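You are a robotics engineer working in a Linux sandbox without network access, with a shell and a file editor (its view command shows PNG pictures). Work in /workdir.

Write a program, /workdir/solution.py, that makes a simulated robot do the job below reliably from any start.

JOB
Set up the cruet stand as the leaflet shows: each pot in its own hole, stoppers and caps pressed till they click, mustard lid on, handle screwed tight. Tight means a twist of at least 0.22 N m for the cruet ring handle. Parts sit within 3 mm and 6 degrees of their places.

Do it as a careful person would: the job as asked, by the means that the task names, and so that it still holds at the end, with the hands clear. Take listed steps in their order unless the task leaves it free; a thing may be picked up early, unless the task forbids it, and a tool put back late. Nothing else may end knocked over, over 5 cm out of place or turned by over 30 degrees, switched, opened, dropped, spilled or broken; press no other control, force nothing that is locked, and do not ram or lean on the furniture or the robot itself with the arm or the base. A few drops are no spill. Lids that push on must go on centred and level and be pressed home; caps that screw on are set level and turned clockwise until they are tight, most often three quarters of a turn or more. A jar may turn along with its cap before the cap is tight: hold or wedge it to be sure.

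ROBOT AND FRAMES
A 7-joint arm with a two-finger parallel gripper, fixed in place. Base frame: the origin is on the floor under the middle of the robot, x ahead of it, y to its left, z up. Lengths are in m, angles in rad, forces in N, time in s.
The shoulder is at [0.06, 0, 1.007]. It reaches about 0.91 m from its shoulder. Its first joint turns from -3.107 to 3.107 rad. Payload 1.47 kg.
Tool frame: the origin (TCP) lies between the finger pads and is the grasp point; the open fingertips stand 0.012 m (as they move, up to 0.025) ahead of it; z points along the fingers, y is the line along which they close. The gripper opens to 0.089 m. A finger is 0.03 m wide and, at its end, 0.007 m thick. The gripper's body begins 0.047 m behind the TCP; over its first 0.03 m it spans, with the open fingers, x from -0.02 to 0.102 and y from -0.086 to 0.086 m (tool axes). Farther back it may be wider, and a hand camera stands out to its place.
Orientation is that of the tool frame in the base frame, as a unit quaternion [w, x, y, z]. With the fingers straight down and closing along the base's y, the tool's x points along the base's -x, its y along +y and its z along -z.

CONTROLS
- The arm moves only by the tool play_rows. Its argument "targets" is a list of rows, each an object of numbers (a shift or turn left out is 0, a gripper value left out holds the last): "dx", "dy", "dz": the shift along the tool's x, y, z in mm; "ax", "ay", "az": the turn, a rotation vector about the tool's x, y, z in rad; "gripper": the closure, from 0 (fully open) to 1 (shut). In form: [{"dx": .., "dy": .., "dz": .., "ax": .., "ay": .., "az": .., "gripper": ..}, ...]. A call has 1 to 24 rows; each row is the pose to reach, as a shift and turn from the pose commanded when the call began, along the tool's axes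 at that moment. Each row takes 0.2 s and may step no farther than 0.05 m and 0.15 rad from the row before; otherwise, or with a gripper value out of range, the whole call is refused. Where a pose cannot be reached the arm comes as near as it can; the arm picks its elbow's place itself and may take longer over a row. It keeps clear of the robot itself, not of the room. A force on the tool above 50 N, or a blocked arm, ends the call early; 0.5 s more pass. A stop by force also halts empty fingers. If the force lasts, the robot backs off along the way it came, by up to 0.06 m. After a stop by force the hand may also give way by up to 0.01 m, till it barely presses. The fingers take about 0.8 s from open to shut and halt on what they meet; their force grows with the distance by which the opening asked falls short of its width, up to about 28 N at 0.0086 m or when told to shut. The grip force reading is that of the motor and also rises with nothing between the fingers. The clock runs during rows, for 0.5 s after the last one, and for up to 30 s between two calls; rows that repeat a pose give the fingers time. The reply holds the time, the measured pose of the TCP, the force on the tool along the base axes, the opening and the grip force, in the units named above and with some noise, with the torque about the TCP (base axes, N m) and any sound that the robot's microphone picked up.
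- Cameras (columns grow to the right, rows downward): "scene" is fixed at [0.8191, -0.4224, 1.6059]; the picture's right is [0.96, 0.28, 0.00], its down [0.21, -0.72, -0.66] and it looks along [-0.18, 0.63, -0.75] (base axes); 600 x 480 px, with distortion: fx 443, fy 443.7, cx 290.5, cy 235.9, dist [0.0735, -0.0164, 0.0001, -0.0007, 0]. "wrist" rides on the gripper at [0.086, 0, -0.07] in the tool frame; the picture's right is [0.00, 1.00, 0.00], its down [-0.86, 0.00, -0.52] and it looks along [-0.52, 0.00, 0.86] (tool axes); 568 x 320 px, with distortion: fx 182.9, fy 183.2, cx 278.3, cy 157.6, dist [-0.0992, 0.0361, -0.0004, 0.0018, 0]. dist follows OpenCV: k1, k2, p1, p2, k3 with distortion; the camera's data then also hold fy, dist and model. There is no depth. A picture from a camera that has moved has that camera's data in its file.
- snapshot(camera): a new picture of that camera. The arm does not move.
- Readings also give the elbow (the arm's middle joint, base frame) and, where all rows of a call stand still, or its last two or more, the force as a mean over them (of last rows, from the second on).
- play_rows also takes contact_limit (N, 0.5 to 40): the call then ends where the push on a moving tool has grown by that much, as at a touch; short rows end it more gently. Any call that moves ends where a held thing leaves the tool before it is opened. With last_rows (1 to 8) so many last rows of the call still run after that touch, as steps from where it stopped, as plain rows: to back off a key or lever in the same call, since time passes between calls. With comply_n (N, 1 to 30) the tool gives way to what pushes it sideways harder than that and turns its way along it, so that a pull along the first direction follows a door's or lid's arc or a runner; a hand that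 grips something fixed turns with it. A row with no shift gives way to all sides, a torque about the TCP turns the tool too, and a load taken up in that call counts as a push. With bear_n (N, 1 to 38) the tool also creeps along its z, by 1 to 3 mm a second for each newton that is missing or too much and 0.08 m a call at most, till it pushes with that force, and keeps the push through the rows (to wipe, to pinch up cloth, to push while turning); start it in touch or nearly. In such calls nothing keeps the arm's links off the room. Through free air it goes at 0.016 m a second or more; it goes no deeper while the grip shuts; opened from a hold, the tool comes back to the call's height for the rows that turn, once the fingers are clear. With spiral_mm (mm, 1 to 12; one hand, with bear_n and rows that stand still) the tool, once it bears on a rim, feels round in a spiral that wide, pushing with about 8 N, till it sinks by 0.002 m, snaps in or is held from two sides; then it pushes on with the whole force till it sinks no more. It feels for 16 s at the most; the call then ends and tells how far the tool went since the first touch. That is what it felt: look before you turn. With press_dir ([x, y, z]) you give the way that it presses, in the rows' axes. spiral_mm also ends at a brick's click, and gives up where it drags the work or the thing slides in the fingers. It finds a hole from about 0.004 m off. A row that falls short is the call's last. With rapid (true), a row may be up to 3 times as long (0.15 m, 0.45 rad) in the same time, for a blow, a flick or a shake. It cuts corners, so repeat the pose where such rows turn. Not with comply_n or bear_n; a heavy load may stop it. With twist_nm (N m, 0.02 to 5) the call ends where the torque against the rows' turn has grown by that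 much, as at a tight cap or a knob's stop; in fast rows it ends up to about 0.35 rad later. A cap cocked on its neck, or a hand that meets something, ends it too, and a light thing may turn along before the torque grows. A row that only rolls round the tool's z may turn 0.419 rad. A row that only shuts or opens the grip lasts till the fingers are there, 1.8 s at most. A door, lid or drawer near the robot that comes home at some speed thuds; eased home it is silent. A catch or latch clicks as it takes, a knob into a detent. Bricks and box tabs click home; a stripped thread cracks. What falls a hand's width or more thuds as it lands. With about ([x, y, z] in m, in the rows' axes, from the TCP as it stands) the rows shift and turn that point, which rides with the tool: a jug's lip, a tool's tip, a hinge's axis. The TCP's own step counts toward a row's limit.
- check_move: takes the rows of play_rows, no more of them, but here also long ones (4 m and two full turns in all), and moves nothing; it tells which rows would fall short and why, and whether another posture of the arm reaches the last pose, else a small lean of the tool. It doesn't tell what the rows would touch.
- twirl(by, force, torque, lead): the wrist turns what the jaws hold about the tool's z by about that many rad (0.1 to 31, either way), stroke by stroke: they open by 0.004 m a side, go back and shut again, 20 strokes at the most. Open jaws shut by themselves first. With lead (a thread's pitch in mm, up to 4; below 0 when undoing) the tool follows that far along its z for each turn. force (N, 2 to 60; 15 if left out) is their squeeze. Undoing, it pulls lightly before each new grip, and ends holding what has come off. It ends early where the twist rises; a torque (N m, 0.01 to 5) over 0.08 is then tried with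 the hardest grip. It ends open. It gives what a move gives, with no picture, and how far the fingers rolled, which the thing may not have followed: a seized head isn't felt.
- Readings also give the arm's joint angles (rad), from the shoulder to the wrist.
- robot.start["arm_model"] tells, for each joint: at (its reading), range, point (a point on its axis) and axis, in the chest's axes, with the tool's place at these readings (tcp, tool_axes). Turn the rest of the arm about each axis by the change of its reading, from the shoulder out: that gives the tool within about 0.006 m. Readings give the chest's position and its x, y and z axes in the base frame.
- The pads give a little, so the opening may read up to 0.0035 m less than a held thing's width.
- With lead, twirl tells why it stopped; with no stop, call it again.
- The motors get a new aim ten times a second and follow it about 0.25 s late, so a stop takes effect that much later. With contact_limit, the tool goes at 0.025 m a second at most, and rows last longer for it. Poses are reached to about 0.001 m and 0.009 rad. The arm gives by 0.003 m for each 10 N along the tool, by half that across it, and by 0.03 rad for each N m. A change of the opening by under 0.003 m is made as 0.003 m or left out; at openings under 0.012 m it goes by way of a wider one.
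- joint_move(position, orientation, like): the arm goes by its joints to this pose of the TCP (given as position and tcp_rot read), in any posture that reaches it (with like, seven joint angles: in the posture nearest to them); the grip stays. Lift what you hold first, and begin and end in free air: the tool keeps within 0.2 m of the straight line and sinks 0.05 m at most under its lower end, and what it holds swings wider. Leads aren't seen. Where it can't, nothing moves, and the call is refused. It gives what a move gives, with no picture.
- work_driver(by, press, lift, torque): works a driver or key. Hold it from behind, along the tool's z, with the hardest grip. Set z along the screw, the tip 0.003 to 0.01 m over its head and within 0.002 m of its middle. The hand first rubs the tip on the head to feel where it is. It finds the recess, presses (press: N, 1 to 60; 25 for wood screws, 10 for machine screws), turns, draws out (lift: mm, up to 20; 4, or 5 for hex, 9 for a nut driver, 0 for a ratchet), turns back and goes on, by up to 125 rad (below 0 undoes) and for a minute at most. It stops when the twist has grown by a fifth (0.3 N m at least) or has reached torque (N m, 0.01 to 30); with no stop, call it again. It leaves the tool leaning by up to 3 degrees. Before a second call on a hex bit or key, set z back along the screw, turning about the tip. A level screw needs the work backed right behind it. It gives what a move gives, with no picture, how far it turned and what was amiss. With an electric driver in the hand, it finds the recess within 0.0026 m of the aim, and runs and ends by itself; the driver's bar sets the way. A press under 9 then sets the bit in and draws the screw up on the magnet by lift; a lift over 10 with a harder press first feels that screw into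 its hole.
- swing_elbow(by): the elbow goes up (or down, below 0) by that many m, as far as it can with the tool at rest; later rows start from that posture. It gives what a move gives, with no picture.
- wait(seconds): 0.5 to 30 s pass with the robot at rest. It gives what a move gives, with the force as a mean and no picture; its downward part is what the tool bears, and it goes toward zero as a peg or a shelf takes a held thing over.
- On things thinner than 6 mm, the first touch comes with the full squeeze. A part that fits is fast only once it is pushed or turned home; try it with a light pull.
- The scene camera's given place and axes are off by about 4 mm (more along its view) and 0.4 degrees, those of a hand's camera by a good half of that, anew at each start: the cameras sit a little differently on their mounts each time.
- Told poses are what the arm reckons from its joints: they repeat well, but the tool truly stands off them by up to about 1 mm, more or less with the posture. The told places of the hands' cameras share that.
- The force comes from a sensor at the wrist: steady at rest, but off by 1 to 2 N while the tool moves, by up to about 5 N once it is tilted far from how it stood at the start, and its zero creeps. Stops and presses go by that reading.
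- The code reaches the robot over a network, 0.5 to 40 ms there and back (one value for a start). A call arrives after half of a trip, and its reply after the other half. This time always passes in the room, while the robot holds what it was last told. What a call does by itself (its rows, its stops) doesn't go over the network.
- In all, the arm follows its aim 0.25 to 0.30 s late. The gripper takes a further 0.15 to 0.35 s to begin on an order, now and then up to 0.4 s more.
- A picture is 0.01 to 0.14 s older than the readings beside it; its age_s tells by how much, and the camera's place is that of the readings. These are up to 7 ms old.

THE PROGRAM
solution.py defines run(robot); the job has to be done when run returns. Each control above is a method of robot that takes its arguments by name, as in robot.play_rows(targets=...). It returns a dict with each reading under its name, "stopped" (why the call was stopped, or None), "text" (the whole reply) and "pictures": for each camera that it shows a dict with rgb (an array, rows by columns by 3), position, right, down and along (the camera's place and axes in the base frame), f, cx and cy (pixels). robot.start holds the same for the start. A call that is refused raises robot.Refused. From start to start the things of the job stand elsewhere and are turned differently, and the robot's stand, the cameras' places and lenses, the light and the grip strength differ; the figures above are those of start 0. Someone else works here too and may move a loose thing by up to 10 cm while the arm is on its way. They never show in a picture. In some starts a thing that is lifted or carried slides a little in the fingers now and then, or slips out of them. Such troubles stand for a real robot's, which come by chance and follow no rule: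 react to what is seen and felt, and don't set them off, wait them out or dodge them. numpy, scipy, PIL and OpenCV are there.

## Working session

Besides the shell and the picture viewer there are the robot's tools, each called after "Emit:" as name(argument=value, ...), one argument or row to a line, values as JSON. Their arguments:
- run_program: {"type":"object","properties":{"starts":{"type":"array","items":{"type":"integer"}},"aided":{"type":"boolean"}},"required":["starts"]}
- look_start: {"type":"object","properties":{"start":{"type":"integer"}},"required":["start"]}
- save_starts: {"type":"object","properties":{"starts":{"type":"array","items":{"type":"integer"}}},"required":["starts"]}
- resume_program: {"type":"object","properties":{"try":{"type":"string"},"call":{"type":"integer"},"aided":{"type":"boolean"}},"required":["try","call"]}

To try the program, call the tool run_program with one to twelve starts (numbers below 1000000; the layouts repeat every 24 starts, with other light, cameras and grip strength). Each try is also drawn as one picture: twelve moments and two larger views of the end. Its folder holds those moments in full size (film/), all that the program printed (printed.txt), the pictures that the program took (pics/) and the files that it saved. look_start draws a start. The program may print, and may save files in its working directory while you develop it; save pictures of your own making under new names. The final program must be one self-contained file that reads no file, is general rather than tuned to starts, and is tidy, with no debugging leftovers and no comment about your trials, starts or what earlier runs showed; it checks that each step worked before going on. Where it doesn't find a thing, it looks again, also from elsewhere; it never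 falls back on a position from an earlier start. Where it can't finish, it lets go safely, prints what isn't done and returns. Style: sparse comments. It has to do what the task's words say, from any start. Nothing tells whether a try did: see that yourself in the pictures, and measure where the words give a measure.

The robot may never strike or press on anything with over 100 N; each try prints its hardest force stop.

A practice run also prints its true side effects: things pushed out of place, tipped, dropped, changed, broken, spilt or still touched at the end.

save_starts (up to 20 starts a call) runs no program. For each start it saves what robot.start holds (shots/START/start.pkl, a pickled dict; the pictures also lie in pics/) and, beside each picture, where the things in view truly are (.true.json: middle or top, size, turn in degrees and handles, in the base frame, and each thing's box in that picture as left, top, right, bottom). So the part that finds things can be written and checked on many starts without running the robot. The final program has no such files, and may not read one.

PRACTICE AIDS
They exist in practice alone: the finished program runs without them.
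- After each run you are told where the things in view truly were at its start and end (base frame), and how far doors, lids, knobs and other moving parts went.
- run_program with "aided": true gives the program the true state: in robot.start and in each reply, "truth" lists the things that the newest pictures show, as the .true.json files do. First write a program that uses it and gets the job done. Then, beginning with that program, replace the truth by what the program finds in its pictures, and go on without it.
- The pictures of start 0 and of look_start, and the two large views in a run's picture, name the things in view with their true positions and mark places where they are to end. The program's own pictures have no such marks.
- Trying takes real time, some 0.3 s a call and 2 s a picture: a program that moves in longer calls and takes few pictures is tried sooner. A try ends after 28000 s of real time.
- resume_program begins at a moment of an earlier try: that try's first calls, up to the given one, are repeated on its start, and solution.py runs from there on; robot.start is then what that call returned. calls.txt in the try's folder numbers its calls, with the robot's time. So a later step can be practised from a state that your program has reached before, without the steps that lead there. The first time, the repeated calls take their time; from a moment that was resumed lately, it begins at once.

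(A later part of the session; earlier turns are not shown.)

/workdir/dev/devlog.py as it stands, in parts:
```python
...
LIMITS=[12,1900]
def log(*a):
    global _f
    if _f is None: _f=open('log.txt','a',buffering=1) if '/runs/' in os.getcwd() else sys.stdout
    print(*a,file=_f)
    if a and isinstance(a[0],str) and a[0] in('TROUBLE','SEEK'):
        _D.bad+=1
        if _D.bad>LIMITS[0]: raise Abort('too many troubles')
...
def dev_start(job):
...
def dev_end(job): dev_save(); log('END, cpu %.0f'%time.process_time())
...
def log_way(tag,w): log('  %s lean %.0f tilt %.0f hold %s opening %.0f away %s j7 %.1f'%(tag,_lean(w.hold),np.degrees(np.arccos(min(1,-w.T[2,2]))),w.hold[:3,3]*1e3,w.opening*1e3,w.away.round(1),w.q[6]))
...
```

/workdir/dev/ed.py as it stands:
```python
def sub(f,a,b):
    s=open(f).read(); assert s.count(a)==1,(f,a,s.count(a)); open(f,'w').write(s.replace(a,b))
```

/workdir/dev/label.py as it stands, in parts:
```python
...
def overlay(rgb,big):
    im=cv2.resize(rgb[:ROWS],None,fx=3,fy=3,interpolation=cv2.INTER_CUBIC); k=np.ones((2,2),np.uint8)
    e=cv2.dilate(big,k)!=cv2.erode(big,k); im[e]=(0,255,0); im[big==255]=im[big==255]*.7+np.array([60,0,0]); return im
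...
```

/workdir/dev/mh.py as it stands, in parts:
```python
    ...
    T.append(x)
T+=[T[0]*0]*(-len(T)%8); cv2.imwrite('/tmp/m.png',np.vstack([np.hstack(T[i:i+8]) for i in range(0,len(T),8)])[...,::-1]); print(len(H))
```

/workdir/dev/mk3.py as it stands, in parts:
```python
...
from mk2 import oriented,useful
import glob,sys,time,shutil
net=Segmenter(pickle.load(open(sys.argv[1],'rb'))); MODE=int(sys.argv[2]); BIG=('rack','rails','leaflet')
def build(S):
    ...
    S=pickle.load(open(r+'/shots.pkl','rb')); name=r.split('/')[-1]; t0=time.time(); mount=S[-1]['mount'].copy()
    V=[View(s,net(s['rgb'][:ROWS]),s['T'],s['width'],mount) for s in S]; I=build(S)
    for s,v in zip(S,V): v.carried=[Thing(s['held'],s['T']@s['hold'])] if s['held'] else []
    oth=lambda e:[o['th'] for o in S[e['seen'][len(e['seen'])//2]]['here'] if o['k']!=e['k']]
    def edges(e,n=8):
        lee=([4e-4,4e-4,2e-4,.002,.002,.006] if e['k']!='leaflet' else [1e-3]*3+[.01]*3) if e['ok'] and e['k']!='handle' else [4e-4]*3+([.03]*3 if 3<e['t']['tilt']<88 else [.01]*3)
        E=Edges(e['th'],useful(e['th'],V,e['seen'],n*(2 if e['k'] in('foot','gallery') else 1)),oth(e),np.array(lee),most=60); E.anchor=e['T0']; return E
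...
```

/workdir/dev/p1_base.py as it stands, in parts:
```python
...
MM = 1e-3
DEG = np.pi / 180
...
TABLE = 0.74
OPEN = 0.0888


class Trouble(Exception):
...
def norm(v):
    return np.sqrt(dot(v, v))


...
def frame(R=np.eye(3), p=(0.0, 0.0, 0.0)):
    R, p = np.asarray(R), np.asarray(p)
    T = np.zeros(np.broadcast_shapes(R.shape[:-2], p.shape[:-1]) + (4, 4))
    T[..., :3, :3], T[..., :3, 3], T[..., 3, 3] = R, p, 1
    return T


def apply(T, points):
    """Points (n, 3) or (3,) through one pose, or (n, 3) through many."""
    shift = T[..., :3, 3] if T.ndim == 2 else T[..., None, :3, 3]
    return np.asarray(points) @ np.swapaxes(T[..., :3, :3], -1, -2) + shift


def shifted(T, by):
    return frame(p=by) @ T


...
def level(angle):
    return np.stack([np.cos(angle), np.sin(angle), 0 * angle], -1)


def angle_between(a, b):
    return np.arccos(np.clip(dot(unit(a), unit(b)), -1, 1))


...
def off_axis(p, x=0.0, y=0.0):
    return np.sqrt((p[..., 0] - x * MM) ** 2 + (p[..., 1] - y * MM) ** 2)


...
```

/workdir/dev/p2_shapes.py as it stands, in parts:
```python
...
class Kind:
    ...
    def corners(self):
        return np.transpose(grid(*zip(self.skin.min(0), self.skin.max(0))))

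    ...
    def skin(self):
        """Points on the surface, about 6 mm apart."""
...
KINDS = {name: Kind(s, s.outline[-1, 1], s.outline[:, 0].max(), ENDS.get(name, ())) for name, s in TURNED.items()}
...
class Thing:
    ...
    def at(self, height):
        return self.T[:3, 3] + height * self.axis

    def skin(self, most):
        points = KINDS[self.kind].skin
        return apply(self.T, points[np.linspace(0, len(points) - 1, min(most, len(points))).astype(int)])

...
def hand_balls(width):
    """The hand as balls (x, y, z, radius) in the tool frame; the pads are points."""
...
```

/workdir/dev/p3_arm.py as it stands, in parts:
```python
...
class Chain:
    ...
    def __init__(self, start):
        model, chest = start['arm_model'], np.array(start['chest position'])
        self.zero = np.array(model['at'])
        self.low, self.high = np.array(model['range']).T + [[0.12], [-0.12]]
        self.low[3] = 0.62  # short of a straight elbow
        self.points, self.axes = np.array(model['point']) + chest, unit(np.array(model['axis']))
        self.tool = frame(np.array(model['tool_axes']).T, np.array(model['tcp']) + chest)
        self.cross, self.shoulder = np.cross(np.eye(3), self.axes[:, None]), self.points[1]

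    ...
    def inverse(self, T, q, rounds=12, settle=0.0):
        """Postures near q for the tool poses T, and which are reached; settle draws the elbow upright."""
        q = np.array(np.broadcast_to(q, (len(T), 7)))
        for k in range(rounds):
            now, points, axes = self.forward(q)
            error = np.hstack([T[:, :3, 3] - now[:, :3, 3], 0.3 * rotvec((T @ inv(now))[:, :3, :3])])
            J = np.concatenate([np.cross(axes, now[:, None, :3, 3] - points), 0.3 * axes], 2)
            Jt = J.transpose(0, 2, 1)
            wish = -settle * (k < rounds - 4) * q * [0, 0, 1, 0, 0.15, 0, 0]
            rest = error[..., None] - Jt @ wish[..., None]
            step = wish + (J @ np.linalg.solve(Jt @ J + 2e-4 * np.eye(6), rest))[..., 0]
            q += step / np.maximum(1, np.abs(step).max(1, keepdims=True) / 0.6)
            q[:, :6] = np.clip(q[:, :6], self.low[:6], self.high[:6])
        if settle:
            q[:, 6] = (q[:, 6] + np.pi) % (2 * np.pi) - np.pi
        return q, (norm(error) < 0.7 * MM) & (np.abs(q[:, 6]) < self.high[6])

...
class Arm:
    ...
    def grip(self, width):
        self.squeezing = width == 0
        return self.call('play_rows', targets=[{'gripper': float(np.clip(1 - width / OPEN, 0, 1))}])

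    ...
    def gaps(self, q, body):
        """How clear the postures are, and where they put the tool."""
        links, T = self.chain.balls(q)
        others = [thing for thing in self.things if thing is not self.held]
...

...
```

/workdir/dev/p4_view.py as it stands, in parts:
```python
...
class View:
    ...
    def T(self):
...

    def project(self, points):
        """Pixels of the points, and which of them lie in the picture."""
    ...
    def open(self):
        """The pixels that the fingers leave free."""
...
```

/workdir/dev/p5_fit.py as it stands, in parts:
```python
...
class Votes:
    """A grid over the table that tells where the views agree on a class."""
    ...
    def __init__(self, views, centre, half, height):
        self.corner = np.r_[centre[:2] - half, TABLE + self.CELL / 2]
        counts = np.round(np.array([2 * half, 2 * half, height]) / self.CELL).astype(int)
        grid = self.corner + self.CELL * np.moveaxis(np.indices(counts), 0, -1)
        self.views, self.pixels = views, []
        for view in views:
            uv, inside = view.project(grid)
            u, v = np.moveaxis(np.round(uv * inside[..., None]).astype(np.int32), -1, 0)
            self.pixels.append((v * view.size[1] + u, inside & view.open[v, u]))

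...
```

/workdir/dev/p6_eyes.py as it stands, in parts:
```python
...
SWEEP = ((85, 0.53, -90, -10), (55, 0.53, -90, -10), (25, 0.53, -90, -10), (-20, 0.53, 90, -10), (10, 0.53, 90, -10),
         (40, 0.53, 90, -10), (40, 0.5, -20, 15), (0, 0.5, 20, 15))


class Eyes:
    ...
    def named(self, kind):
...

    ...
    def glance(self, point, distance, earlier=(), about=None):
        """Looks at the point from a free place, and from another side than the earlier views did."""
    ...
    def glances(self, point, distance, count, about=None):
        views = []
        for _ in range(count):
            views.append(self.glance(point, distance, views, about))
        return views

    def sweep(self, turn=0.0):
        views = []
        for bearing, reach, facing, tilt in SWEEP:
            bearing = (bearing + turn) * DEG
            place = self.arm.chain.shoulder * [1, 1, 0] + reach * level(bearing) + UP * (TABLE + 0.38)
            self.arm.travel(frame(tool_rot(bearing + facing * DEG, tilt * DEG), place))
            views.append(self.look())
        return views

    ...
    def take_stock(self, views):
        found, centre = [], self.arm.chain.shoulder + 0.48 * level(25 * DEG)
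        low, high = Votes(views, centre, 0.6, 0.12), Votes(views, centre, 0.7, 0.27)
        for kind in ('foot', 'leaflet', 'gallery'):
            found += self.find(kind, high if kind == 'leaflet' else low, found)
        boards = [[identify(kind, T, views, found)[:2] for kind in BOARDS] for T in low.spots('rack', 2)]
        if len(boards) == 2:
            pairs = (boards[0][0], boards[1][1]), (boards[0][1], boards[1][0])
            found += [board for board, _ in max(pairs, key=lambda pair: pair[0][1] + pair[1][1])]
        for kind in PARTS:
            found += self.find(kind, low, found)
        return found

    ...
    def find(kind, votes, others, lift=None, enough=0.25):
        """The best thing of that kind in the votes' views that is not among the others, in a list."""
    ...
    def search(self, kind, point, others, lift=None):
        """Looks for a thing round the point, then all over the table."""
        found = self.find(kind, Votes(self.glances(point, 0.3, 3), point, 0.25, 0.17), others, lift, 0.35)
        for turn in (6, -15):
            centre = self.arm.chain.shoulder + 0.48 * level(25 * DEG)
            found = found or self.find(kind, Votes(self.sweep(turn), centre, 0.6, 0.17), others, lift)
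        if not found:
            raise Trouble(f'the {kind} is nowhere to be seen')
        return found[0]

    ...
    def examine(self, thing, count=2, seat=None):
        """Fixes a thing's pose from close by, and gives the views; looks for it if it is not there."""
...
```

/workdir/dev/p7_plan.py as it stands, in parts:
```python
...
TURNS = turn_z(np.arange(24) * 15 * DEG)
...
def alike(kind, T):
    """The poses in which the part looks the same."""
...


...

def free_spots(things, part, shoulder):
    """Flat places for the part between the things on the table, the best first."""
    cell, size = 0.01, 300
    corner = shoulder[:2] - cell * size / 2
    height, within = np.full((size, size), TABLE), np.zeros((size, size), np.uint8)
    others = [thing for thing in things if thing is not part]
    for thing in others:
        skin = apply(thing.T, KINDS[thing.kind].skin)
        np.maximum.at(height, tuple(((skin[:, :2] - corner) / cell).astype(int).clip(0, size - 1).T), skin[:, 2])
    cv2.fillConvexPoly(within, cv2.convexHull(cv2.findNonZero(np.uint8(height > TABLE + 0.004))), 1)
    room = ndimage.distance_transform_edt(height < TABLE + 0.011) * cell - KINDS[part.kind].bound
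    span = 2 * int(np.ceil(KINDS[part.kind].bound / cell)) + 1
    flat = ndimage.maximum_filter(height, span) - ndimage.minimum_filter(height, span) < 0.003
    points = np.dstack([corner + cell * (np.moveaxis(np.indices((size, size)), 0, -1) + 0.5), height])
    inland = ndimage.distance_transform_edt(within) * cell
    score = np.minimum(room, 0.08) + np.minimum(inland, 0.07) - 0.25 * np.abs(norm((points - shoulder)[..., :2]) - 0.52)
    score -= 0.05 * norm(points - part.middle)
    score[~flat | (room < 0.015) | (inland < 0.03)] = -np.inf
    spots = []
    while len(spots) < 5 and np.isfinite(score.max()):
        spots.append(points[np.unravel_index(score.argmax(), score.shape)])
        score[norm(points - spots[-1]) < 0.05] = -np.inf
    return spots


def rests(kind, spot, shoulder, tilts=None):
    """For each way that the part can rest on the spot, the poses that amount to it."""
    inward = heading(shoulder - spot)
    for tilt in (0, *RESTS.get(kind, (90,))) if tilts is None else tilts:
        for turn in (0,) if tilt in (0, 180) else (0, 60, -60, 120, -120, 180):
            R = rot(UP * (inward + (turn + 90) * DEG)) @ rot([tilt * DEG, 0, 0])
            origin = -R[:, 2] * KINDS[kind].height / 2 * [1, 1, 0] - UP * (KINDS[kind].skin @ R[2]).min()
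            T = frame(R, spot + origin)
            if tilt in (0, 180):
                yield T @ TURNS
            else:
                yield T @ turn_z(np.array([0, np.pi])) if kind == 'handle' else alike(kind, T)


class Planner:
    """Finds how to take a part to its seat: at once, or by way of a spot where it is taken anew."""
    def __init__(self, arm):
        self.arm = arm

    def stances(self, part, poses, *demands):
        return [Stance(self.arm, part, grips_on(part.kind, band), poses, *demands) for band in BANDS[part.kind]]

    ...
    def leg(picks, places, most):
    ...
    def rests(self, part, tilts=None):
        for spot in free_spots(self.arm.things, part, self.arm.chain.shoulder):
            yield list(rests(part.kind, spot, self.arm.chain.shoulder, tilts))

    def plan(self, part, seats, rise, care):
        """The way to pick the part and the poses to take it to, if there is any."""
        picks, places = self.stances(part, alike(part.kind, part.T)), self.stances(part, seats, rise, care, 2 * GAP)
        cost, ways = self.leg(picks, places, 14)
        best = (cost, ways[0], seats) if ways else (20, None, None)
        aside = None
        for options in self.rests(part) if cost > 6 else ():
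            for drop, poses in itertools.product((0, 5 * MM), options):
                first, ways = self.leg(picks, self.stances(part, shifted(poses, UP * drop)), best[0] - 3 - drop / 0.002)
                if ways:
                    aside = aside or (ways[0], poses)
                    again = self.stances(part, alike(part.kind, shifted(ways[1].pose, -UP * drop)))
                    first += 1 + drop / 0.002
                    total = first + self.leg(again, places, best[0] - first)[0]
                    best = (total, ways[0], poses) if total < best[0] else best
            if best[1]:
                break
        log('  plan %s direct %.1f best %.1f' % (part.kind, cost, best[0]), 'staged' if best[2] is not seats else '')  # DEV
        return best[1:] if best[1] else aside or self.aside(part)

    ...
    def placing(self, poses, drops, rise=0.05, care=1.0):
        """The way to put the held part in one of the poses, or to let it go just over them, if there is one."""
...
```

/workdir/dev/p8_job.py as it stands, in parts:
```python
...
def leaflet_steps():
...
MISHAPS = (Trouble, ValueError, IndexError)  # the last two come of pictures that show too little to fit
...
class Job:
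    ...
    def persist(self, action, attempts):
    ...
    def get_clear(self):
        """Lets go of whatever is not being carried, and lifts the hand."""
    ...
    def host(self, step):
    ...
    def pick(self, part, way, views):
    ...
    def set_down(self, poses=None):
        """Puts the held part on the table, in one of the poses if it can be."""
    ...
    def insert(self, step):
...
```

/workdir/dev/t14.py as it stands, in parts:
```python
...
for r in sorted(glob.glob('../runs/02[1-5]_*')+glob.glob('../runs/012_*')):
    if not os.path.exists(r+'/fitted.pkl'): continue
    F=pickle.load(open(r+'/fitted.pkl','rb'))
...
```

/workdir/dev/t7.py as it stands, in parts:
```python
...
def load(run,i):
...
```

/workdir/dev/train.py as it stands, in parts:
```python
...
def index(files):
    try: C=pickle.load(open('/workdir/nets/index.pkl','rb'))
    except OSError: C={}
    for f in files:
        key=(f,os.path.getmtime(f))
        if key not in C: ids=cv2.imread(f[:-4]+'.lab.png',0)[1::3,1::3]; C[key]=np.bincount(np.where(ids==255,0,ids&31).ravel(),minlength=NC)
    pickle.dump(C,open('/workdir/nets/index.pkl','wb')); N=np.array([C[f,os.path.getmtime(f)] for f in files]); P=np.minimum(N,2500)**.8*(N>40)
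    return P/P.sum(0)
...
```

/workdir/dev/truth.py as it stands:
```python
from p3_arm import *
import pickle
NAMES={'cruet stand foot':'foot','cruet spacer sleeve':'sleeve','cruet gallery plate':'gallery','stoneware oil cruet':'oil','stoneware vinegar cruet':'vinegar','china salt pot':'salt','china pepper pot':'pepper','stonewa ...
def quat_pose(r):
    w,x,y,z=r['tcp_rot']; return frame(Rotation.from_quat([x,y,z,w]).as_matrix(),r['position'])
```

```bash
cd /workdir/dev; export OPENBLAS_NUM_THREADS=1; python3 - <<'EOF'
from ed import sub
s=open('p7_plan.py').read()
a=s.index('def free_spots'); b=s.index('def rests(kind')
s=s[:a]+'''class Ground:
    """A map of the heights on the table, which is known to reach as far as the points on it."""
    CELL, SIZE = 0.01, 300

    def __init__(self, things, points):
        self.height, within = np.full((self.SIZE,) * 2, TABLE), np.zeros((self.SIZE,) * 2, np.uint8)
        skins = np.vstack([apply(thing.T, KINDS[thing.kind].skin) for thing in things])
        np.maximum.at(self.height, self.cells(skins), skins[:, 2])
        cv2.fillConvexPoly(within, cv2.convexHull(np.transpose(self.cells(np.vstack([skins, points]))[::-1])), 1)
        flat = ndimage.maximum_filter(self.height, 3) - ndimage.minimum_filter(self.height, 3) < 0.003
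        self.inland, self.room, self.even = (ndimage.distance_transform_edt(mask) * self.CELL
                                             for mask in (within, self.height < TABLE + 0.011, flat))

    def cells(self, points):
        return tuple(np.moveaxis((points[..., :2] / self.CELL + self.SIZE / 2).astype(np.int32), -1, 0))

    def spots(self, part, shoulder):
        """Places for the part, the best first."""
        bound, half = KINDS[part.kind].bound, KINDS[part.kind].corners[:, :2].max(0).min()
        points = np.dstack([*(np.indices(self.height.shape) + 0.5 - self.SIZE / 2) * self.CELL, self.height])
        score = np.minimum(self.room - bound, 0.08) + np.minimum(self.inland, 0.07) + 2 * np.minimum(self.even - bound, 0)
        score -= 0.25 * np.abs(norm((points - shoulder)[..., :2]) - 0.52) + 0.05 * norm(points - part.middle)
        score[(self.even < half) | (self.room < half + 0.02) | (self.inland < 0.03)] = -np.inf
        for _ in range(6):
            if np.isfinite(score.max()):
                spot = points[np.unravel_index(score.argmax(), score.shape)]
                score[norm(points - spot) < 0.05] = -np.inf
                yield spot

    def bears(self, kind, poses):
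        under = self.cells(apply(poses, Thing(kind, np.eye(4)).skin(200)))
        return ((self.even[under] > 0) & (self.room[under] > 0.015) & (self.inland[under] > 0)).all(1)


'''+s[b:]
open('p7_plan.py','w').write(s)
f='p7_plan.py'
sub(f,"        self.arm = arm\n\n    def stances","        self.arm, self.visited = arm, np.zeros((0, 3))\n\n    def stances")
sub(f,"""        for spot in free_spots(self.arm.things, part, self.arm.chain.shoulder):
            yield list(rests(part.kind, spot, self.arm.chain.shoulder, tilts))
""","""        ground, shoulder = Ground([thing for thing in self.arm.things if thing is not part], self.visited), self.arm.chain.shoulder
        for spot in ground.spots(part, shoulder):
            options = (poses[ground.bears(part.kind, poses)] for poses in rests(part.kind, spot, shoulder, tilts))
            yield [poses for poses in options if len(poses)]
""")
sub(f,"""        picks, places = self.stances(part, alike(part.kind, part.T)), self.stances(part, seats""","""        self.visited = np.vstack([self.visited, part.skin(50)])
        picks, places = self.stances(part, alike(part.kind, part.T)), self.stances(part, seats""")
# keep clear of the robot's own body
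sub('p1_base.py',"OPEN = 0.0888\n","OPEN = 0.0888\nBODY = 0.26  # the room that the robot itself needs round the origin\n")
sub('p3_arm.py',"self.low[3] = 0.62  # short of a straight elbow","self.low[3], self.high[3] = 0.62, 2.75  # short of a straight and of a folded elbow")
sub('p3_arm.py',"(np.abs(q[:, 6]) < self.high[6])","(np.abs(q[:, 6]) < self.high[6]) & (off_axis(T[:, :3, 3]) > BODY)")
sub('p5_fit.py',"self.pixels.append((v * view.size[1] + u, inside & view.open[v, u]))","self.pixels.append((v * view.size[1] + u, inside & view.open[v, u] & (off_axis(cells) > BODY)))")
sub('p5_fit.py',"        grid = self.corner + self.CELL * np.moveaxis(np.indices(counts), 0, -1)","        cells = self.corner + self.CELL * np.moveaxis(np.indices(counts), 0, -1)")
sub('p5_fit.py',"view.project(grid)","view.project(cells)")
f='p6_eyes.py'
sub(f,"         (40, 0.53, 90, -10), (40, 0.5, -20, 15), (0, 0.5, 20, 15))\n","         (40, 0.53, 90, -10), (40, 0.5, -20, 15), (0, 0.5, 20, 15))\nFIELD = (np.array([0.42, 0.25]), 0.7)  # middle and half width of the square in which things are looked for\n")
sub(f,"""        found, centre = [], self.arm.chain.shoulder + 0.48 * level(25 * DEG)
        low, high = Votes(views, centre, 0.6, 0.12), Votes(views, centre, 0.7, 0.27)
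""","""        found, low, high = [], Votes(views, *FIELD, 0.12), Votes(views, *FIELD, 0.27)
""")
sub(f,"""            centre = self.arm.chain.shoulder + 0.48 * level(25 * DEG)
            found = found or self.find(kind, Votes(self.sweep(turn), centre, 0.6, 0.17), others, lift)""","""            found = found or self.find(kind, Votes(self.sweep(turn), *FIELD, 0.17), others, lift)""")
sub(f,"""        views = []
        for bearing, reach, facing, tilt in SWEEP:""","""        views = []
        self.open_wide()
        for bearing, reach, facing, tilt in SWEEP:""")
sub(f,"""    def sweep(self, turn=0.0):""","""    def open_wide(self):
        \"\"\"Gets the empty fingers out of the camera's sight.\"\"\"
        arm = self.arm
        if not arm.held and arm.width < OPEN - 0.005 and arm.gaps(arm.q[None], hand_balls(OPEN))[0] > 0.01:
            arm.grip(OPEN)

    def sweep(self, turn=0.0):""")
sub(f,"""        found = self.find(kind, Votes(self.glances(point, 0.3, 3)""","""        self.open_wide()
        found = self.find(kind, Votes(self.glances(point, 0.3, 3)""")
EOF
cat > t13.py <<'EOF'
from t7 import *
import time
A,s=load('025_start276',95); P=Planner(A)
for k in('vinegar','oil'):
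    part=[t for t in A.things if t.kind==k][0]; st=next(x for x in leaflet_steps() if x.kind==k); host=next(t for t in A.things if t.kind==st.host)
    seats=host.T@frame(p=np.multiply(st.seat,MM))@TURNS
    for _ in range(3):
        t0=time.time(); way,poses=P.plan(part,seats,st.entry+.04,1); log_way('pick',way); print(list(Ground([t for t in A.things if t is not part],P.visited).spots(part,A.chain.shoulder)))
        A.held,A.hold,A.width=part,way.hold,way.width-MM; w2=P.placing(poses,np.array([0,2,4,6,9])*MM); A.held=None; part.T=w2.pose; log_way('put',w2); print(part.middle,part.axis,time.time()-t0)
        if poses is seats: break
EOF
python3 t13.py; cat ../nets/n9.log
```

```text
  plan vinegar direct inf best 9.0 staged
  pick lean 80 tilt 32 hold [-47.088   0.     29.073] opening 67 away [-0.4 -0.3  0.9] j7 -0.5
[array([0.265, 0.755, 0.74 ]), array([0.245, 0.535, 0.748]), array([0.225, 0.715, 0.74 ]), array([0.525, 0.215, 0.74 ]), array([0.485, 0.255, 0.74 ]), array([0.445, 0.295, 0.74 ])]
  put lean 80 tilt 80 hold [-47.088   0.     29.073] opening 67 away [0. 0. 1.] j7 2.4
[0.265 0.755 0.797] [-0. -0.  1.] 0.6117730140686035
  plan vinegar direct 1.7 best 1.7 
  pick lean 30 tilt 30 hold [-24.      0.     62.116] opening 67 away [ 0. -0.  1.] j7 0.0
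[array([0.265, 0.755, 0.74 ]), array([0.245, 0.535, 0.748]), array([0.225, 0.715, 0.74 ]), array([0.525, 0.215, 0.74 ]), array([0.485, 0.255, 0.74 ]), array([0.445, 0.295, 0.74 ])]
  put lean 30 tilt 30 hold [-24.      0.     62.116] opening 67 away [ 0. -0.  1.] j7 -0.1
[0.666 0.328 0.819] [0. 0. 1.] 0.19156718254089355
  plan oil direct inf best 10.5 staged
  pick lean 110 tilt 22 hold [-44.382   0.      0.133] opening 67 away [ 0.1 -0.1  1. ] j7 0.3
[array([0.585, 0.615, 0.74 ]), array([0.625, 0.585, 0.74 ]), array([0.545, 0.655, 0.74 ]), array([0.265, 0.755, 0.74 ]), array([0.245, 0.535, 0.748]), array([0.525, 0.215, 0.74 ])]
  put lean 110 tilt 25 hold [-44.382   0.      0.133] opening 67 away [-0.  -0.3  1. ] j7 1.3
[0.585 0.615 0.763] [ 0.983 -0.182  0.   ] 1.18497896194458
  plan oil direct 7.9 best 7.9 
  pick lean 90 tilt 30 hold [-66.     -0.     18.654] opening 67 away [-0.1 -0.5  0.9] j7 0.7
[array([0.585, 0.615, 0.74 ]), array([0.625, 0.585, 0.74 ]), array([0.545, 0.655, 0.74 ]), array([0.525, 0.215, 0.74 ]), array([0.265, 0.755, 0.74 ]), array([0.245, 0.535, 0.748])]
  put lean 90 tilt 90 hold [-66.     -0.     18.654] opening 56 away [0. 0. 1.] j7 2.2
[0.584 0.41  0.819] [0. 0. 1.] 1.146057367324829
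400432 params
```

```bash
cd /workdir/dev; cat > e7.py <<'EOF'
# practice only: lays parts down in unusual ways and takes pictures of them
from p8_job import *
import devlog
TILTS={'mustard':(90,90,90,180),'salt':(90,),'pepper':(90,),'sleeve':(90,),'cap':(90,180,180),'lid':(90,130,150),'stopper':(90,105),'oil':(90,),'vinegar':(90,)}
def upset(job,part,tilt,rng):
    P,arm=job.planner,job.arm; views=job.eyes.examine(part); picks=P.stances(part,alike(part.kind,part.T)); P.visited=np.vstack([P.visited,part.skin(50)])
    spots=list(P.rests(part,(tilt,)))[:4]; rng.shuffle(spots)
    for drop in (3*MM,12*MM):
        for options in spots:
            for k in rng.permutation(len(options)):
                ways=P.leg(picks,P.stances(part,shifted(options[k],UP*drop)),14)[1]
                if ways:
                    job.pick(part,ways[0],views); job.set_down(shifted(options[k],UP*(drop-3*MM))); part.T=shifted(part.T,-UP*(drop-3*MM)); return True
def scramble(job,kinds,shots):
    rng=np.random.default_rng(); eyes=job.eyes
    for kind in kinds:
        c=eyes.named(kind)
        if not c: continue
        part=c[rng.integers(len(c))]; tilt=rng.choice(TILTS[kind]); log('=========','upset',kind,tilt)
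        try:
            if abs(angle_between(part.axis,UP)/DEG-tilt)>30:
                if not upset(job,part,tilt,rng) and tilt>90 and upset(job,part,90,rng): upset(job,part,tilt,rng)
            views=[]
            if rng.random()<.6: eyes.open_wide()
            for _ in range(shots+3*(kind=='mustard' and shots>0)): views.append(eyes.glance(part.middle+rng.normal(0,.025,3)*[1,1,0],rng.uniform(.14,.36),views[-3:],part))
        except MISHAPS as why:
            log('trouble',why); job.get_clear()
            with contextlib.suppress(*MISHAPS):
                if job.arm.held: job.set_down()
def run(robot):
    job=Job(robot); dev_start(job); devlog.LIMITS[:]=[30,1100]; rng=np.random.default_rng()
    try:
        job.persist(job.eyes.survey,3)
        scramble(job,['mustard','pepper','lid','cap','sleeve','salt','stopper','cap','mustard'],4)
        for turn in (rng.uniform(0,15),rng.uniform(-15,0)): job.eyes.sweep(turn)
    except (devlog.Abort,*MISHAPS) as why: print('stopped',why)
    finally: dev_end(job)
EOF
cp ../solution.py /tmp/stub.py; cat > ../solution.py <<'EOF'
import sys
sys.path.insert(0, '/workdir/dev')
from e7 import run
EOF
cp /tmp/stub.py stub.txt
```

```text
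(no output)
```

Emit:
run_program(
  starts=[289,290,291,292,293,294,297,299],
  aided=true,
)

```text
start 289: the program ran to its end; ended at 918 s after 585 calls; force stops 0; side effects: none; picture: runs/026_start289/film.png
truly, at the start (base frame, m): cruet stand foot middle [0.472, 0.248, 0.789], turned -43.0 degrees; cruet spacer sleeve middle [0.745, -0.052, 0.762], turned -159.0 degrees; cruet gallery plate middle [0.681, 0.066, 0.771], turned -45.0 degrees; stoneware oil cruet middle [0.291, 0.448, 0.805], turned -33.0 degrees; stoneware vinegar cruet middle [0.446, 0.486, 0.797], turned 142.0 degrees; china salt pot middle [0.298, 0.351, 0.78], turned 80.0 degrees; china pepper pot middle [0.111, 0.352, 0.78], turned -178.0 degrees; stoneware mustard pot middle [0.591, -0.089, 0.775], turned -161.0 degrees; mustard pot lid middle [0.509, -0.054, 0.759], turned 133.0 degrees; cruet stopper middle [0.188, 0.407, 0.762], turned 153.0 degrees; cruet stopper middle [0.223, 0.299, 0.762], turned -176.0 degrees; shaker cap middle [0.396, 0.406, 0.757], turned -166.0 degrees; shaker cap middle [0.143, 0.473, 0.757], turned 174.0 degrees; cruet ring handle middle [0.355, 0.133, 0.749], turned 153.0 degrees; cruet pot board middle [0.223, 0.43, 0.751], turned -52.0 degrees
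truly, at the end (base frame, m): cruet stand foot middle [0.472, 0.248, 0.789], turned -43.0 degrees; cruet spacer sleeve middle [0.54, 0.416, 0.753], turned 10.0 degrees; cruet gallery plate middle [0.681, 0.066, 0.771], turned -45.0 degrees; stoneware vinegar cruet middle [0.446, 0.486, 0.797], turned 142.0 degrees; china salt pot middle [0.336, 0.377, 0.765], turned 145.0 degrees; stoneware mustard pot middle [0.575, 0.006, 0.775], turned -55.0 degrees; mustard pot lid middle [0.431, 0.061, 0.76], turned 40.0 degrees; cruet stopper middle [0.188, 0.407, 0.762], turned 153.0 degrees; cruet stopper middle [0.215, 0.285, 0.76], turned 23.0 degrees; shaker cap middle [0.47, 0.41, 0.749], turned 97.0 degrees; shaker cap middle [0.445, 0.414, 0.757], turned -82.0 degrees; cruet ring handle middle [0.355, 0.133, 0.749], turned 153.0 degrees; cruet gallery board middle [0.64, 0.025, 0.75], turned -45.0 degrees

start 290: the program ran to its end; ended at 839 s after 509 calls; force stops 0; side effects: none; picture: runs/026_start290/film.png
truly, at the start (base frame, m): cruet stand foot middle [0.476, 0.311, 0.789], turned 67.0 degrees; cruet spacer sleeve middle [0.633, -0.088, 0.762], turned -179.0 degrees; cruet gallery plate middle [0.683, 0.131, 0.771], turned -46.0 degrees; stoneware oil cruet middle [0.166, 0.732, 0.763], turned -139.0 degrees; stoneware vinegar cruet middle [0.354, 0.472, 0.805], turned 124.0 degrees; china salt pot middle [0.181, 0.491, 0.78], turned 57.0 degrees; china pepper pot middle [0.461, 0.537, 0.756], turned -44.0 degrees; stoneware mustard pot middle [0.736, 0.002, 0.775], turned -35.0 degrees; mustard pot lid middle [0.381, 0.168, 0.754], turned -81.0 degrees; cruet stopper middle [0.095, 0.507, 0.762], turned -121.0 degrees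; cruet stopper middle [0.121, 0.583, 0.754], turned 33.0 degrees; shaker cap middle [0.208, 0.426, 0.757], turned 48.0 degrees; shaker cap middle [0.249, 0.355, 0.757], turned 15.0 degrees; cruet ring handle middle [0.467, 0.057, 0.754], turned 118.0 degrees; cruet gallery board middle [0.641, 0.091, 0.75], turned -46.0 degrees
truly, at the end (base frame, m): cruet stand foot middle [0.476, 0.311, 0.789], turned 67.0 degrees; cruet spacer sleeve middle [0.638, -0.054, 0.761], turned 25.0 degrees; cruet gallery plate middle [0.683, 0.131, 0.771], turned -46.0 degrees; stoneware oil cruet middle [0.166, 0.732, 0.763], turned -139.0 degrees; stoneware vinegar cruet middle [0.354, 0.472, 0.805], turned 124.0 degrees; china salt pot middle [0.181, 0.491, 0.78], turned 58.0 degrees; china pepper pot middle [0.461, 0.537, 0.756], turned -44.0 degrees; stoneware mustard pot middle [0.585, 0.051, 0.768], turned 96.0 degrees; mustard pot lid middle [0.376, 0.386, 0.76], turned -37.0 degrees; cruet stopper middle [0.095, 0.507, 0.762], turned -121.0 degrees; cruet stopper middle [0.146, 0.565, 0.76], turned 113.0 degrees; shaker cap middle [0.208, 0.426, 0.757], turned 48.0 degrees; shaker cap middle [0.319, 0.377, 0.753], turned 177.0 degrees; cruet ring handle middle [0.467, 0.057, 0.754], turned 118.0 degrees; cruet gallery board middle [0.641, 0.091, 0.75], turned -46.0 degrees

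start 291: the program ran to its end; ended at 919 s after 587 calls; force stops 0; side effects: none; picture: runs/026_start291/film.png
truly, at the start (base frame, m): cruet stand foot middle [0.403, 0.318, 0.789], turned -55.0 degrees; cruet spacer sleeve middle [0.604, -0.057, 0.762], turned -163.0 degrees; cruet gallery plate middle [0.675, 0.075, 0.768], turned -34.0 degrees; stoneware oil cruet middle [0.27, 0.458, 0.805], turned -59.0 degrees; stoneware vinegar cruet middle [0.372, 0.617, 0.763], turned 134.0 degrees; china salt pot middle [0.033, 0.532, 0.78], turned -97.0 degrees; china pepper pot middle [0.095, 0.607, 0.78], turned 170.0 degrees; stoneware mustard pot middle [0.551, 0.036, 0.775], turned -47.0 degrees; mustard pot lid middle [0.493, 0.168, 0.762], turned -134.0 degrees; cruet stopper middle [0.252, 0.379, 0.754], turned 102.0 degrees; cruet stopper middle [0.316, 0.49, 0.762], turned 148.0 degrees; shaker cap middle [0.18, 0.365, 0.757], turned -71.0 degrees; shaker cap middle [-0.012, 0.467, 0.755], turned -85.0 degrees; cruet ring handle middle [0.329, 0.164, 0.749], turned -130.0 degrees; cruet stand leaflet middle [0.743, 0.291, 0.873], turned -46.0 degrees; cruet gallery board middle [0.578, 0.088, 0.75], turned -47.0 degrees
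truly, at the end (base frame, m):

start 292: the program ran to its end; ended at 679 s after 450 calls; force stops 0; side effects: none; picture: runs/026_start292/film.png
truly, at the start (base frame, m): cruet stand foot middle [0.483, 0.331, 0.789], turned -49.0 degrees; cruet spacer sleeve middle [0.628, -0.073, 0.762], turned -153.0 degrees; cruet gallery plate middle [0.73, 0.084, 0.768], turned -46.0 degrees; stoneware oil cruet middle [0.24, 0.65, 0.805], turned 95.0 degrees; stoneware vinegar cruet middle [0.421, 0.591, 0.797], turned -147.0 degrees; china salt pot middle [0.204, 0.391, 0.78], turned -43.0 degrees; china pepper pot middle [0.24, 0.449, 0.78], turned -176.0 degrees; stoneware mustard pot middle [0.597, 0.042, 0.775], turned -51.0 degrees; mustard pot lid middle [0.655, 0.208, 0.762], turned -151.0 degrees; cruet stopper middle [0.063, 0.496, 0.762], turned 69.0 degrees; cruet stopper middle [0.183, 0.515, 0.762], turned 131.0 degrees; shaker cap middle [0.337, 0.423, 0.757], turned 42.0 degrees; shaker cap middle [0.307, 0.366, 0.755], turned -103.0 degrees; cruet ring handle middle [0.427, 0.162, 0.752], turned 69.0 degrees; cruet gallery board middle [0.628, 0.092, 0.75], turned -51.0 degrees
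truly, at the end (base frame, m): cruet stand foot middle [0.483, 0.331, 0.789], turned -49.0 degrees; cruet spacer sleeve middle [0.628, 0.227, 0.761], turned 52.0 degrees; cruet gallery plate middle [0.73, 0.084, 0.768], turned -46.0 degrees; stoneware oil cruet middle [0.24, 0.65, 0.805], turned 95.0 degrees; stoneware vinegar cruet middle [0.421, 0.591, 0.797], turned -147.0 degrees; china salt pot middle [0.608, -0.032, 0.765], turned -33.0 degrees; china pepper pot middle [0.255, 0.586, 0.765], turned 35.0 degrees; stoneware mustard pot middle [0.556, 0.534, 0.76], turned 77.0 degrees; mustard pot lid middle [0.555, 0.164, 0.762], turned -17.0 degrees; cruet stopper middle [0.063, 0.496, 0.762], turned 69.0 degrees; cruet stopper middle [0.155, 0.464, 0.76], turned 168.0 degrees; shaker cap middle [0.351, 0.293, 0.749], turned -88.0 degrees; shaker cap middle [0.203, 0.374, 0.757], turned 110.0 degrees; cruet ring handle middle [0.427, 0.162, 0.752], turned 69.0 degrees; cruet gallery board middle [0.628, 0.092, 0.75], turned -51.0 degrees

start 293: the program ran to its end; ended at 635 s after 419 calls; force stops 0; side effects: none; picture: runs/026_start293/film.png
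truly, at the start (base frame, m): cruet stand foot middle [0.505, 0.337, 0.789], turned -45.0 degrees; cruet spacer sleeve middle [0.661, -0.086, 0.762], turned -83.0 degrees; cruet gallery plate middle [0.7, 0.107, 0.771], turned -38.0 degrees; stoneware oil cruet middle [0.28, 0.586, 0.805], turned 141.0 degrees; stoneware vinegar cruet middle [0.387, 0.546, 0.805], turned -134.0 degrees; china salt pot middle [0.145, 0.664, 0.757], turned -141.0 degrees; china pepper pot middle [0.316, 0.461, 0.78], turned 66.0 degrees; stoneware mustard pot middle [0.615, -0.054, 0.775], turned -127.0 degrees; mustard pot lid middle [0.49, 0.051, 0.762], turned -150.0 degrees; cruet stopper middle [0.237, 0.355, 0.762], turned 180.0 degrees; cruet stopper middle [0.24, 0.44, 0.762], turned -63.0 degrees; shaker cap middle [0.122, 0.413, 0.754], turned -134.0 degrees; shaker cap middle [0.047, 0.518, 0.754], turned -32.0 degrees; cruet ring handle middle [0.384, 0.217, 0.749], turned 139.0 degrees; cruet pot board middle [0.24, 0.51, 0.751], turned -49.0 degrees
truly, at the end (base frame, m): cruet stand foot middle [0.505, 0.337, 0.789], turned -45.0 degrees; cruet spacer sleeve middle [0.474, 0.126, 0.753], turned -73.0 degrees; cruet gallery plate middle [0.7, 0.107, 0.771], turned -38.0 degrees; stoneware oil cruet middle [0.28, 0.586, 0.805], turned 141.0 degrees; stoneware vinegar cruet middle [0.387, 0.546, 0.805], turned -134.0 degrees; china salt pot middle [0.567, 0.535, 0.757], turned 136.0 degrees; china pepper pot middle [0.324, 0.314, 0.756], turned 140.0 degrees; stoneware mustard pot middle [0.099, 0.512, 0.768], turned 170.0 degrees; mustard pot lid middle [0.614, -0.006, 0.768], turned -91.0 degrees; cruet stopper middle [0.36, 0.46, 0.76], turned -39.0 degrees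; cruet stopper middle [0.24, 0.44, 0.762], turned -63.0 degrees; shaker cap middle [0.162, 0.491, 0.757], turned -74.0 degrees; shaker cap middle [0.129, 0.645, 0.749], turned -110.0 degrees; cruet ring handle middle [0.384, 0.217, 0.749], turned 139.0 degrees; cruet gallery board middle [0.664, 0.061, 0.75], turned -38.0 degrees

start 294: the program ran to its end; ended at 1056 s after 651 calls; force stops 0; side effects: none; picture: runs/026_start294/film.png
truly, at the start (base frame, m): cruet stand foot middle [0.58, 0.226, 0.789], turned -45.0 degrees; cruet spacer sleeve middle [0.689, -0.066, 0.762], turned 60.0 degrees; cruet gallery plate middle [0.777, 0.031, 0.771], turned -42.0 degrees; stoneware oil cruet middle [0.435, 0.394, 0.805], turned -54.0 degrees; stoneware vinegar cruet middle [0.539, 0.447, 0.797], turned 101.0 degrees; china salt pot middle [0.168, 0.407, 0.78], turned -133.0 degrees; china pepper pot middle [0.232, 0.363, 0.78], turned 144.0 degrees; stoneware mustard pot middle [0.696, -0.188, 0.771], turned -109.0 degrees; mustard pot lid middle [0.609, 0.062, 0.759], turned -51.0 degrees; cruet stopper middle [0.352, 0.221, 0.754], turned 87.0 degrees; cruet stopper middle [0.267, 0.395, 0.762], turned -72.0 degrees; shaker cap middle [0.449, 0.313, 0.753], turned 96.0 degrees; shaker cap middle [0.364, 0.318, 0.757], turned -38.0 degrees; cruet ring handle middle [0.559, 0.009, 0.754], turned 20.0 degrees; cruet pot board middle [0.321, 0.394, 0.751], turned -43.0 degrees
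truly, at the end (base frame, m): cruet stand foot middle [0.58, 0.226, 0.789], turned -45.0 degrees; cruet spacer sleeve middle [0.654, -0.077, 0.761], turned -37.0 degrees; cruet gallery plate middle [0.777, 0.031, 0.771], turned -42.0 degrees; stoneware oil cruet middle [0.435, 0.394, 0.805], turned -54.0 degrees; stoneware vinegar cruet middle [0.539, 0.447, 0.797], turned 101.0 degrees; china salt pot middle [0.647, 0.41, 0.756], turned -115.0 degrees; china pepper pot middle [0.278, 0.31, 0.765], turned 145.0 degrees; stoneware mustard pot middle [0.733, -0.144, 0.768], turned 18.0 degrees; mustard pot lid middle [0.384, 0.479, 0.768], turned 87.0 degrees; cruet stopper middle [0.491, 0.119, 0.752], turned -74.0 degrees; shaker cap middle [0.384, 0.246, 0.751], turned -84.0 degrees; cruet ring handle middle [0.559, 0.009, 0.754], turned 20.0 degrees; cruet gallery board middle [0.738, -0.013, 0.75], turned -42.0 degrees

start 297: the program ran to its end; ended at 879 s after 550 calls; force stops 0; side effects: none; picture: runs/026_start297/film.png
truly, at the start (base frame, m): cruet stand foot middle [0.536, 0.376, 0.789], turned -41.0 degrees; cruet spacer sleeve middle [0.69, 0.031, 0.762], turned 0.0 degrees; cruet gallery plate middle [0.723, 0.173, 0.771], turned -44.0 degrees; stoneware oil cruet middle [0.364, 0.636, 0.805], turned 62.0 degrees; stoneware vinegar cruet middle [0.162, 0.737, 0.763], turned -136.0 degrees; china salt pot middle [0.212, 0.4, 0.78], turned 131.0 degrees; china pepper pot middle [0.294, 0.479, 0.78], turned -168.0 degrees; stoneware mustard pot middle [0.812, 0.049, 0.771], turned -172.0 degrees; mustard pot lid middle [0.409, 0.207, 0.754], turned -110.0 degrees; cruet stopper middle [0.48, 0.538, 0.754], turned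 159.0 degrees; cruet stopper middle [0.105, 0.553, 0.762], turned -171.0 degrees; shaker cap middle [0.195, 0.464, 0.757], turned -39.0 degrees; shaker cap middle [0.145, 0.491, 0.757], turned -105.0 degrees; cruet ring handle middle [0.486, 0.125, 0.754], turned 42.0 degrees; cruet pot board middle [0.272, 0.534, 0.751], turned -45.0 degrees
truly, at the end (base frame, m): cruet stand foot middle [0.536, 0.376, 0.789], turned -41.0 degrees; cruet spacer sleeve middle [0.654, 0.016, 0.761], turned 152.0 degrees; cruet gallery plate middle [0.723, 0.173, 0.771], turned -44.0 degrees; stoneware oil cruet middle [0.364, 0.636, 0.805], turned 62.0 degrees; china salt pot middle [0.212, 0.4, 0.78], turned 131.0 degrees; china pepper pot middle [0.369, 0.293, 0.757], turned -167.0 degrees; stoneware mustard pot middle [0.457, 0.267, 0.76], turned 4.0 degrees; mustard pot lid middle [0.493, 0.221, 0.754], turned -112.0 degrees; cruet stopper middle [0.324, 0.422, 0.76], turned 80.0 degrees; cruet stopper middle [0.105, 0.553, 0.762], turned -171.0 degrees; shaker cap middle [0.184, 0.532, 0.757], turned 116.0 degrees; shaker cap middle [0.284, 0.474, 0.757], turned 2.0 degrees; cruet ring handle middle [0.486, 0.125, 0.754], turned 42.0 degrees; cruet gallery board middle [0.682, 0.131, 0.75], turned -44.0 degrees

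start 299: the program ran to its end; ended at 686 s after 442 calls; force stops 0; side effects: none; picture: runs/026_start299/film.png
truly, at the start (base frame, m): cruet stand foot middle [0.488, 0.385, 0.789], turned -47.0 degrees; cruet spacer sleeve middle [0.618, 0.139, 0.762], turned 117.0 degrees; cruet gallery plate middle [0.695, 0.196, 0.771], turned -50.0 degrees; stoneware oil cruet middle [0.333, 0.568, 0.805], turned -48.0 degrees; stoneware vinegar cruet middle [0.344, 0.702, 0.797], turned 123.0 degrees; china salt pot middle [0.142, 0.66, 0.78], turned 134.0 degrees; china pepper pot middle [0.422, 0.58, 0.78], turned -41.0 degrees; stoneware mustard pot middle [0.592, 0.053, 0.775], turned -139.0 degrees; mustard pot lid middle [0.472, 0.116, 0.754], turned -9.0 degrees; cruet stopper middle [0.248, 0.408, 0.762], turned -32.0 degrees; cruet stopper middle [0.227, 0.523, 0.762], turned -58.0 degrees; shaker cap middle [0.296, 0.445, 0.757], turned -128.0 degrees; shaker cap middle [0.107, 0.49, 0.755], turned -45.0 degrees; cruet ring handle middle [0.386, 0.244, 0.749], turned 38.0 degrees; cruet pot board middle [0.237, 0.569, 0.751], turned -45.0 degrees
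truly, at the end (base frame, m): cruet stand foot middle [0.488, 0.385, 0.789], turned -47.0 degrees; cruet spacer sleeve middle [0.473, 0.235, 0.753], turned 0.0 degrees; cruet gallery plate middle [0.695, 0.196, 0.771], turned -50.0 degrees; stoneware oil cruet middle [0.333, 0.568, 0.805], turned -48.0 degrees; stoneware vinegar cruet middle [0.344, 0.702, 0.797], turned 123.0 degrees; china salt pot middle [0.546, 0.595, 0.757], turned 21.0 degrees; china pepper pot middle [0.325, 0.364, 0.757], turned -95.0 degrees; stoneware mustard pot middle [0.585, 0.084, 0.775], turned 150.0 degrees; mustard pot lid middle [0.549, 0.218, 0.768], turned -127.0 degrees; shaker cap middle [0.341, 0.465, 0.752], turned 110.0 degrees; cruet ring handle middle [0.386, 0.244, 0.749], turned 38.0 degrees; cruet gallery board middle [0.65, 0.158, 0.75], turned -50.0 degrees
```

```bash
cd /workdir/dev; export OPENBLAS_NUM_THREADS=1; cat ../nets/n9.log; cp stub.txt ../solution.py; python3 - <<'EOF'
from ed import sub
sub('mk3.py',"I=build(S)\n","I=build(S)\n    for v in V if os.environ.get('POOL') else ():\n        for fam in (('mustard','lid'),('salt','pepper','cap','sleeve','handle')):\n            m=np.minimum(sum(v.maps[k].astype(int) for k in fam),255).astype(np.uint8); v.maps.update({k:m for k in fam})\n")
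sub('mk3.py',"import glob,sys,time,shutil","import glob,sys,time,shutil,os")
EOF
for r in ../runs/026_*; do echo $r; grep -c 'picture #' $r/log.txt; grep '^trouble\|SEEK\|TROUBLE' $r/log.txt | sort | uniq -c | cut -c1-90 | tr '\n' ';'; echo; done
(POOL=1 python3 mk3.py ../nets/n8.pkl 1 ../runs/026_* > /tmp/l1.txt 2>&1 &) ; sleep 560; cut -c1-700 /tmp/l1.txt
```

```text
400432 params
1000 loss 0.4431 edge 0.3245 161s
2000 loss 0.4585 edge 0.3303 501s
3000 loss 0.4448 edge 0.3274 808s
4000 loss 0.4537 edge 0.3285 1069s
5000 loss 0.4515 edge 0.3301 1315s
6000 loss 0.4573 edge 0.3321 1510s
../runs/026_start289
181
      8 SEEK cap;      2 trouble the cap cannot be made out;
../runs/026_start290
180
      7 SEEK cap;      1 trouble the cap cannot be made out;      1 trouble the cap is nowhere to be seen;      1 trouble the lid is not where it was;
../runs/026_start291
183
      6 SEEK cap;      1 trouble the cap cannot be made out;      1 trouble the cap is nowhere to be seen;
../runs/026_start292
118

../runs/026_start293
114
      2 SEEK cap;      1 trouble the mustard slipped out;
../runs/026_start294
214
     10 SEEK cap;      2 trouble the cap cannot be made out;
../runs/026_start297
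181
      9 SEEK cap;      1 SEEK mustard;      2 trouble the cap cannot be made out;      1 trouble the fingers missed the lid;      1 trouble the mustard slipped out;
../runs/026_start299
127
      1 SEEK cap;      1 trouble the cap is nowhere to be seen;
026_start289 181 [0.2 0.5 2.2] [ 0.9  7.9 -2.3] med 0.61 y0 0.4 sd 0.7 lid/31 0.76 mustard/90 0.91 pepper/90 0.86 lid/90 0.66 sleeve/90 0.75 salt/90 0.83 stopper/92 0.60 cap/101 0.60
 99s
026_start290 180 [ 1.3  1.2 -1.4] [-4.1  3.7 -5.5] med 0.45 y0 -0.6 sd 0.6 oil/90 0.93 pepper/90 0.87 mustard/90 0.91 lid/90 0.71 cap/149 0.63 sleeve/90 0.76 stopper/92 0.63
 91s
026_start291 183 [-1.2  0.1  2.2] [-1.9  0.   0.7] med 0.62 y0 0.6 sd 0.4 gallery/4 0.88 vinegar/90 0.89 cap/22 0.83 mustard/90 0.91 pepper/90 0.78 lid/90 0.62 sleeve/90 0.59 salt/90 0.75 stopper/92 0.58
 95s
026_start292 118 [ 0.3 -1.9  0. ] [-2.6 -1.1 -1.3] med 0.62 y0 -0.0 sd 0.6 gallery/4 0.82 cap/21 0.76 mustard/90 0.90 pepper/90 0.82 cap/21 0.78 pepper/90 0.76 pepper/90 0.74 lid/90 0.66 lid/125 0.83 sleeve/90 0.67 salt/90 0.60 stopper/92 0.59 mustard/90 0.84
 71s
026_start293 114 [ 1.8 -1.5 -0.8] [ 2.3  8.2 -3.3] med 0.53 y0 -0.7 sd 1.0 salt/90 0.73 cap/17 0.79 cap/19 0.81 mustard/90 0.91 pepper/90 0.82 lid/90 0.68 sleeve/90 0.68 salt/90 0.82 stopper/92 0.56 mustard/90 0.80
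 51s
026_start294 214 [0.7 0.4 1. ] [-3.1  4.7  0.6] med 0.60 y0 -1.2 sd 0.7 mustard/16 0.83 lid/23 0.77 cap/16 0.81 handle/89 0.73 mustard/90 0.88 pepper/90 0.82 lid/90 0.60 sleeve/90 0.72 salt/90 0.75 stopper/92 0.53 cap/159 0.67
 91s
026_start297 181 [-0.6  0.5  5.2] [4.1 0.9 0. ] med 0.60 y0 1.1 sd 0.5 vinegar/90 0.90 mustard/19 0.89 mustard/90 0.91 pepper/90 0.87 sleeve/90 0.62 stopper/92 0.60 mustard/90 0.80
```

```bash
cd /workdir/dev; export OPENBLAS_NUM_THREADS=1; sleep 45; tail -2 /tmp/l1.txt | cut -c1-300; cat > mlk.py <<'EOF'
# mlk.py SEED GLOB KIND...: label crops of tilted instances
from label import *
import sys,glob
rng=np.random.default_rng(int(sys.argv[1])); T=[]
for kind in sys.argv[3:]:
    C=[]
    for r in sorted(glob.glob('../runs/'+sys.argv[2])):
        F=pickle.load(open(r+'/fitted.pkl','rb'))
        for e in F['I']:
            if e['k']==kind and e['t']['tilt']>40:
                th=Thing(kind,e['T']); d=[(norm(F['cams'][i][:3,3]-th.middle),i) for i in e['idx'] if angle_between(th.middle-F['cams'][i][:3,3],F['cams'][i][:3,2])<.7]
                C+=[(r,i,e,F['cams'][i]) for _,i in sorted(d)[:4]]
    for k in rng.choice(len(C),8,len(C)<8):
        r,i,e,cam=C[k]; f='../data/%s_%03d'%(r.split('/')[-1],i); im=overlay(cv2.imread(f+'.png'),cv2.imread(f+'.lab.png',0)); p=apply(inv(cam),Thing(kind,e['T']).middle); u,v=3*(278+181*p[0]/p[2]),3*(158+181*p[1]/p[2])
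        h=int(max(70,3*183*1.4*KINDS[kind].bound/p[2])); x=cv2.resize(cv2.getRectSubPix(im,(2*h,2*h),(u,v)),(192,192),interpolation=cv2.INTER_AREA)
        cv2.putText(x,'%s %d t%d'%(f[-7:],e['ok'],e['t']['tilt']),(2,12),0,.42,(255,255,0),1); T.append(x)
cv2.imwrite('/tmp/m.png',np.vstack([np.hstack(T[i:i+8]) for i in range(0,len(T),8)])[...,::-1])
EOF
python3 mlk.py 0 '026*' mustard lid cap cap pepper sleeve stopper salt
```

```text
 79s
026_start299 127 [-1.8  0.5  0.6] [-2.3  3.3 -0.2] med 0.52 y0 -0.4 sd 0.5 cap/21 0.83 mustard/90 0.91 pepper/90 0.87 lid/90 0.65 sleeve/90 0.63 salt/90 0.69 stopper/92 0.58 cap/158 0.66Traceback (most recent call last):
  File "/workdir/dev/mlk.py", line 8, in <module>
    F=pickle.load(open(r+'/fitted.pkl','rb'))
                  ~~~~^^^^^^^^^^^^^^^^^^^^^^
FileNotFoundError: [Errno 2] No such file or directory: '../runs/026_start299/fitted.pkl'
```

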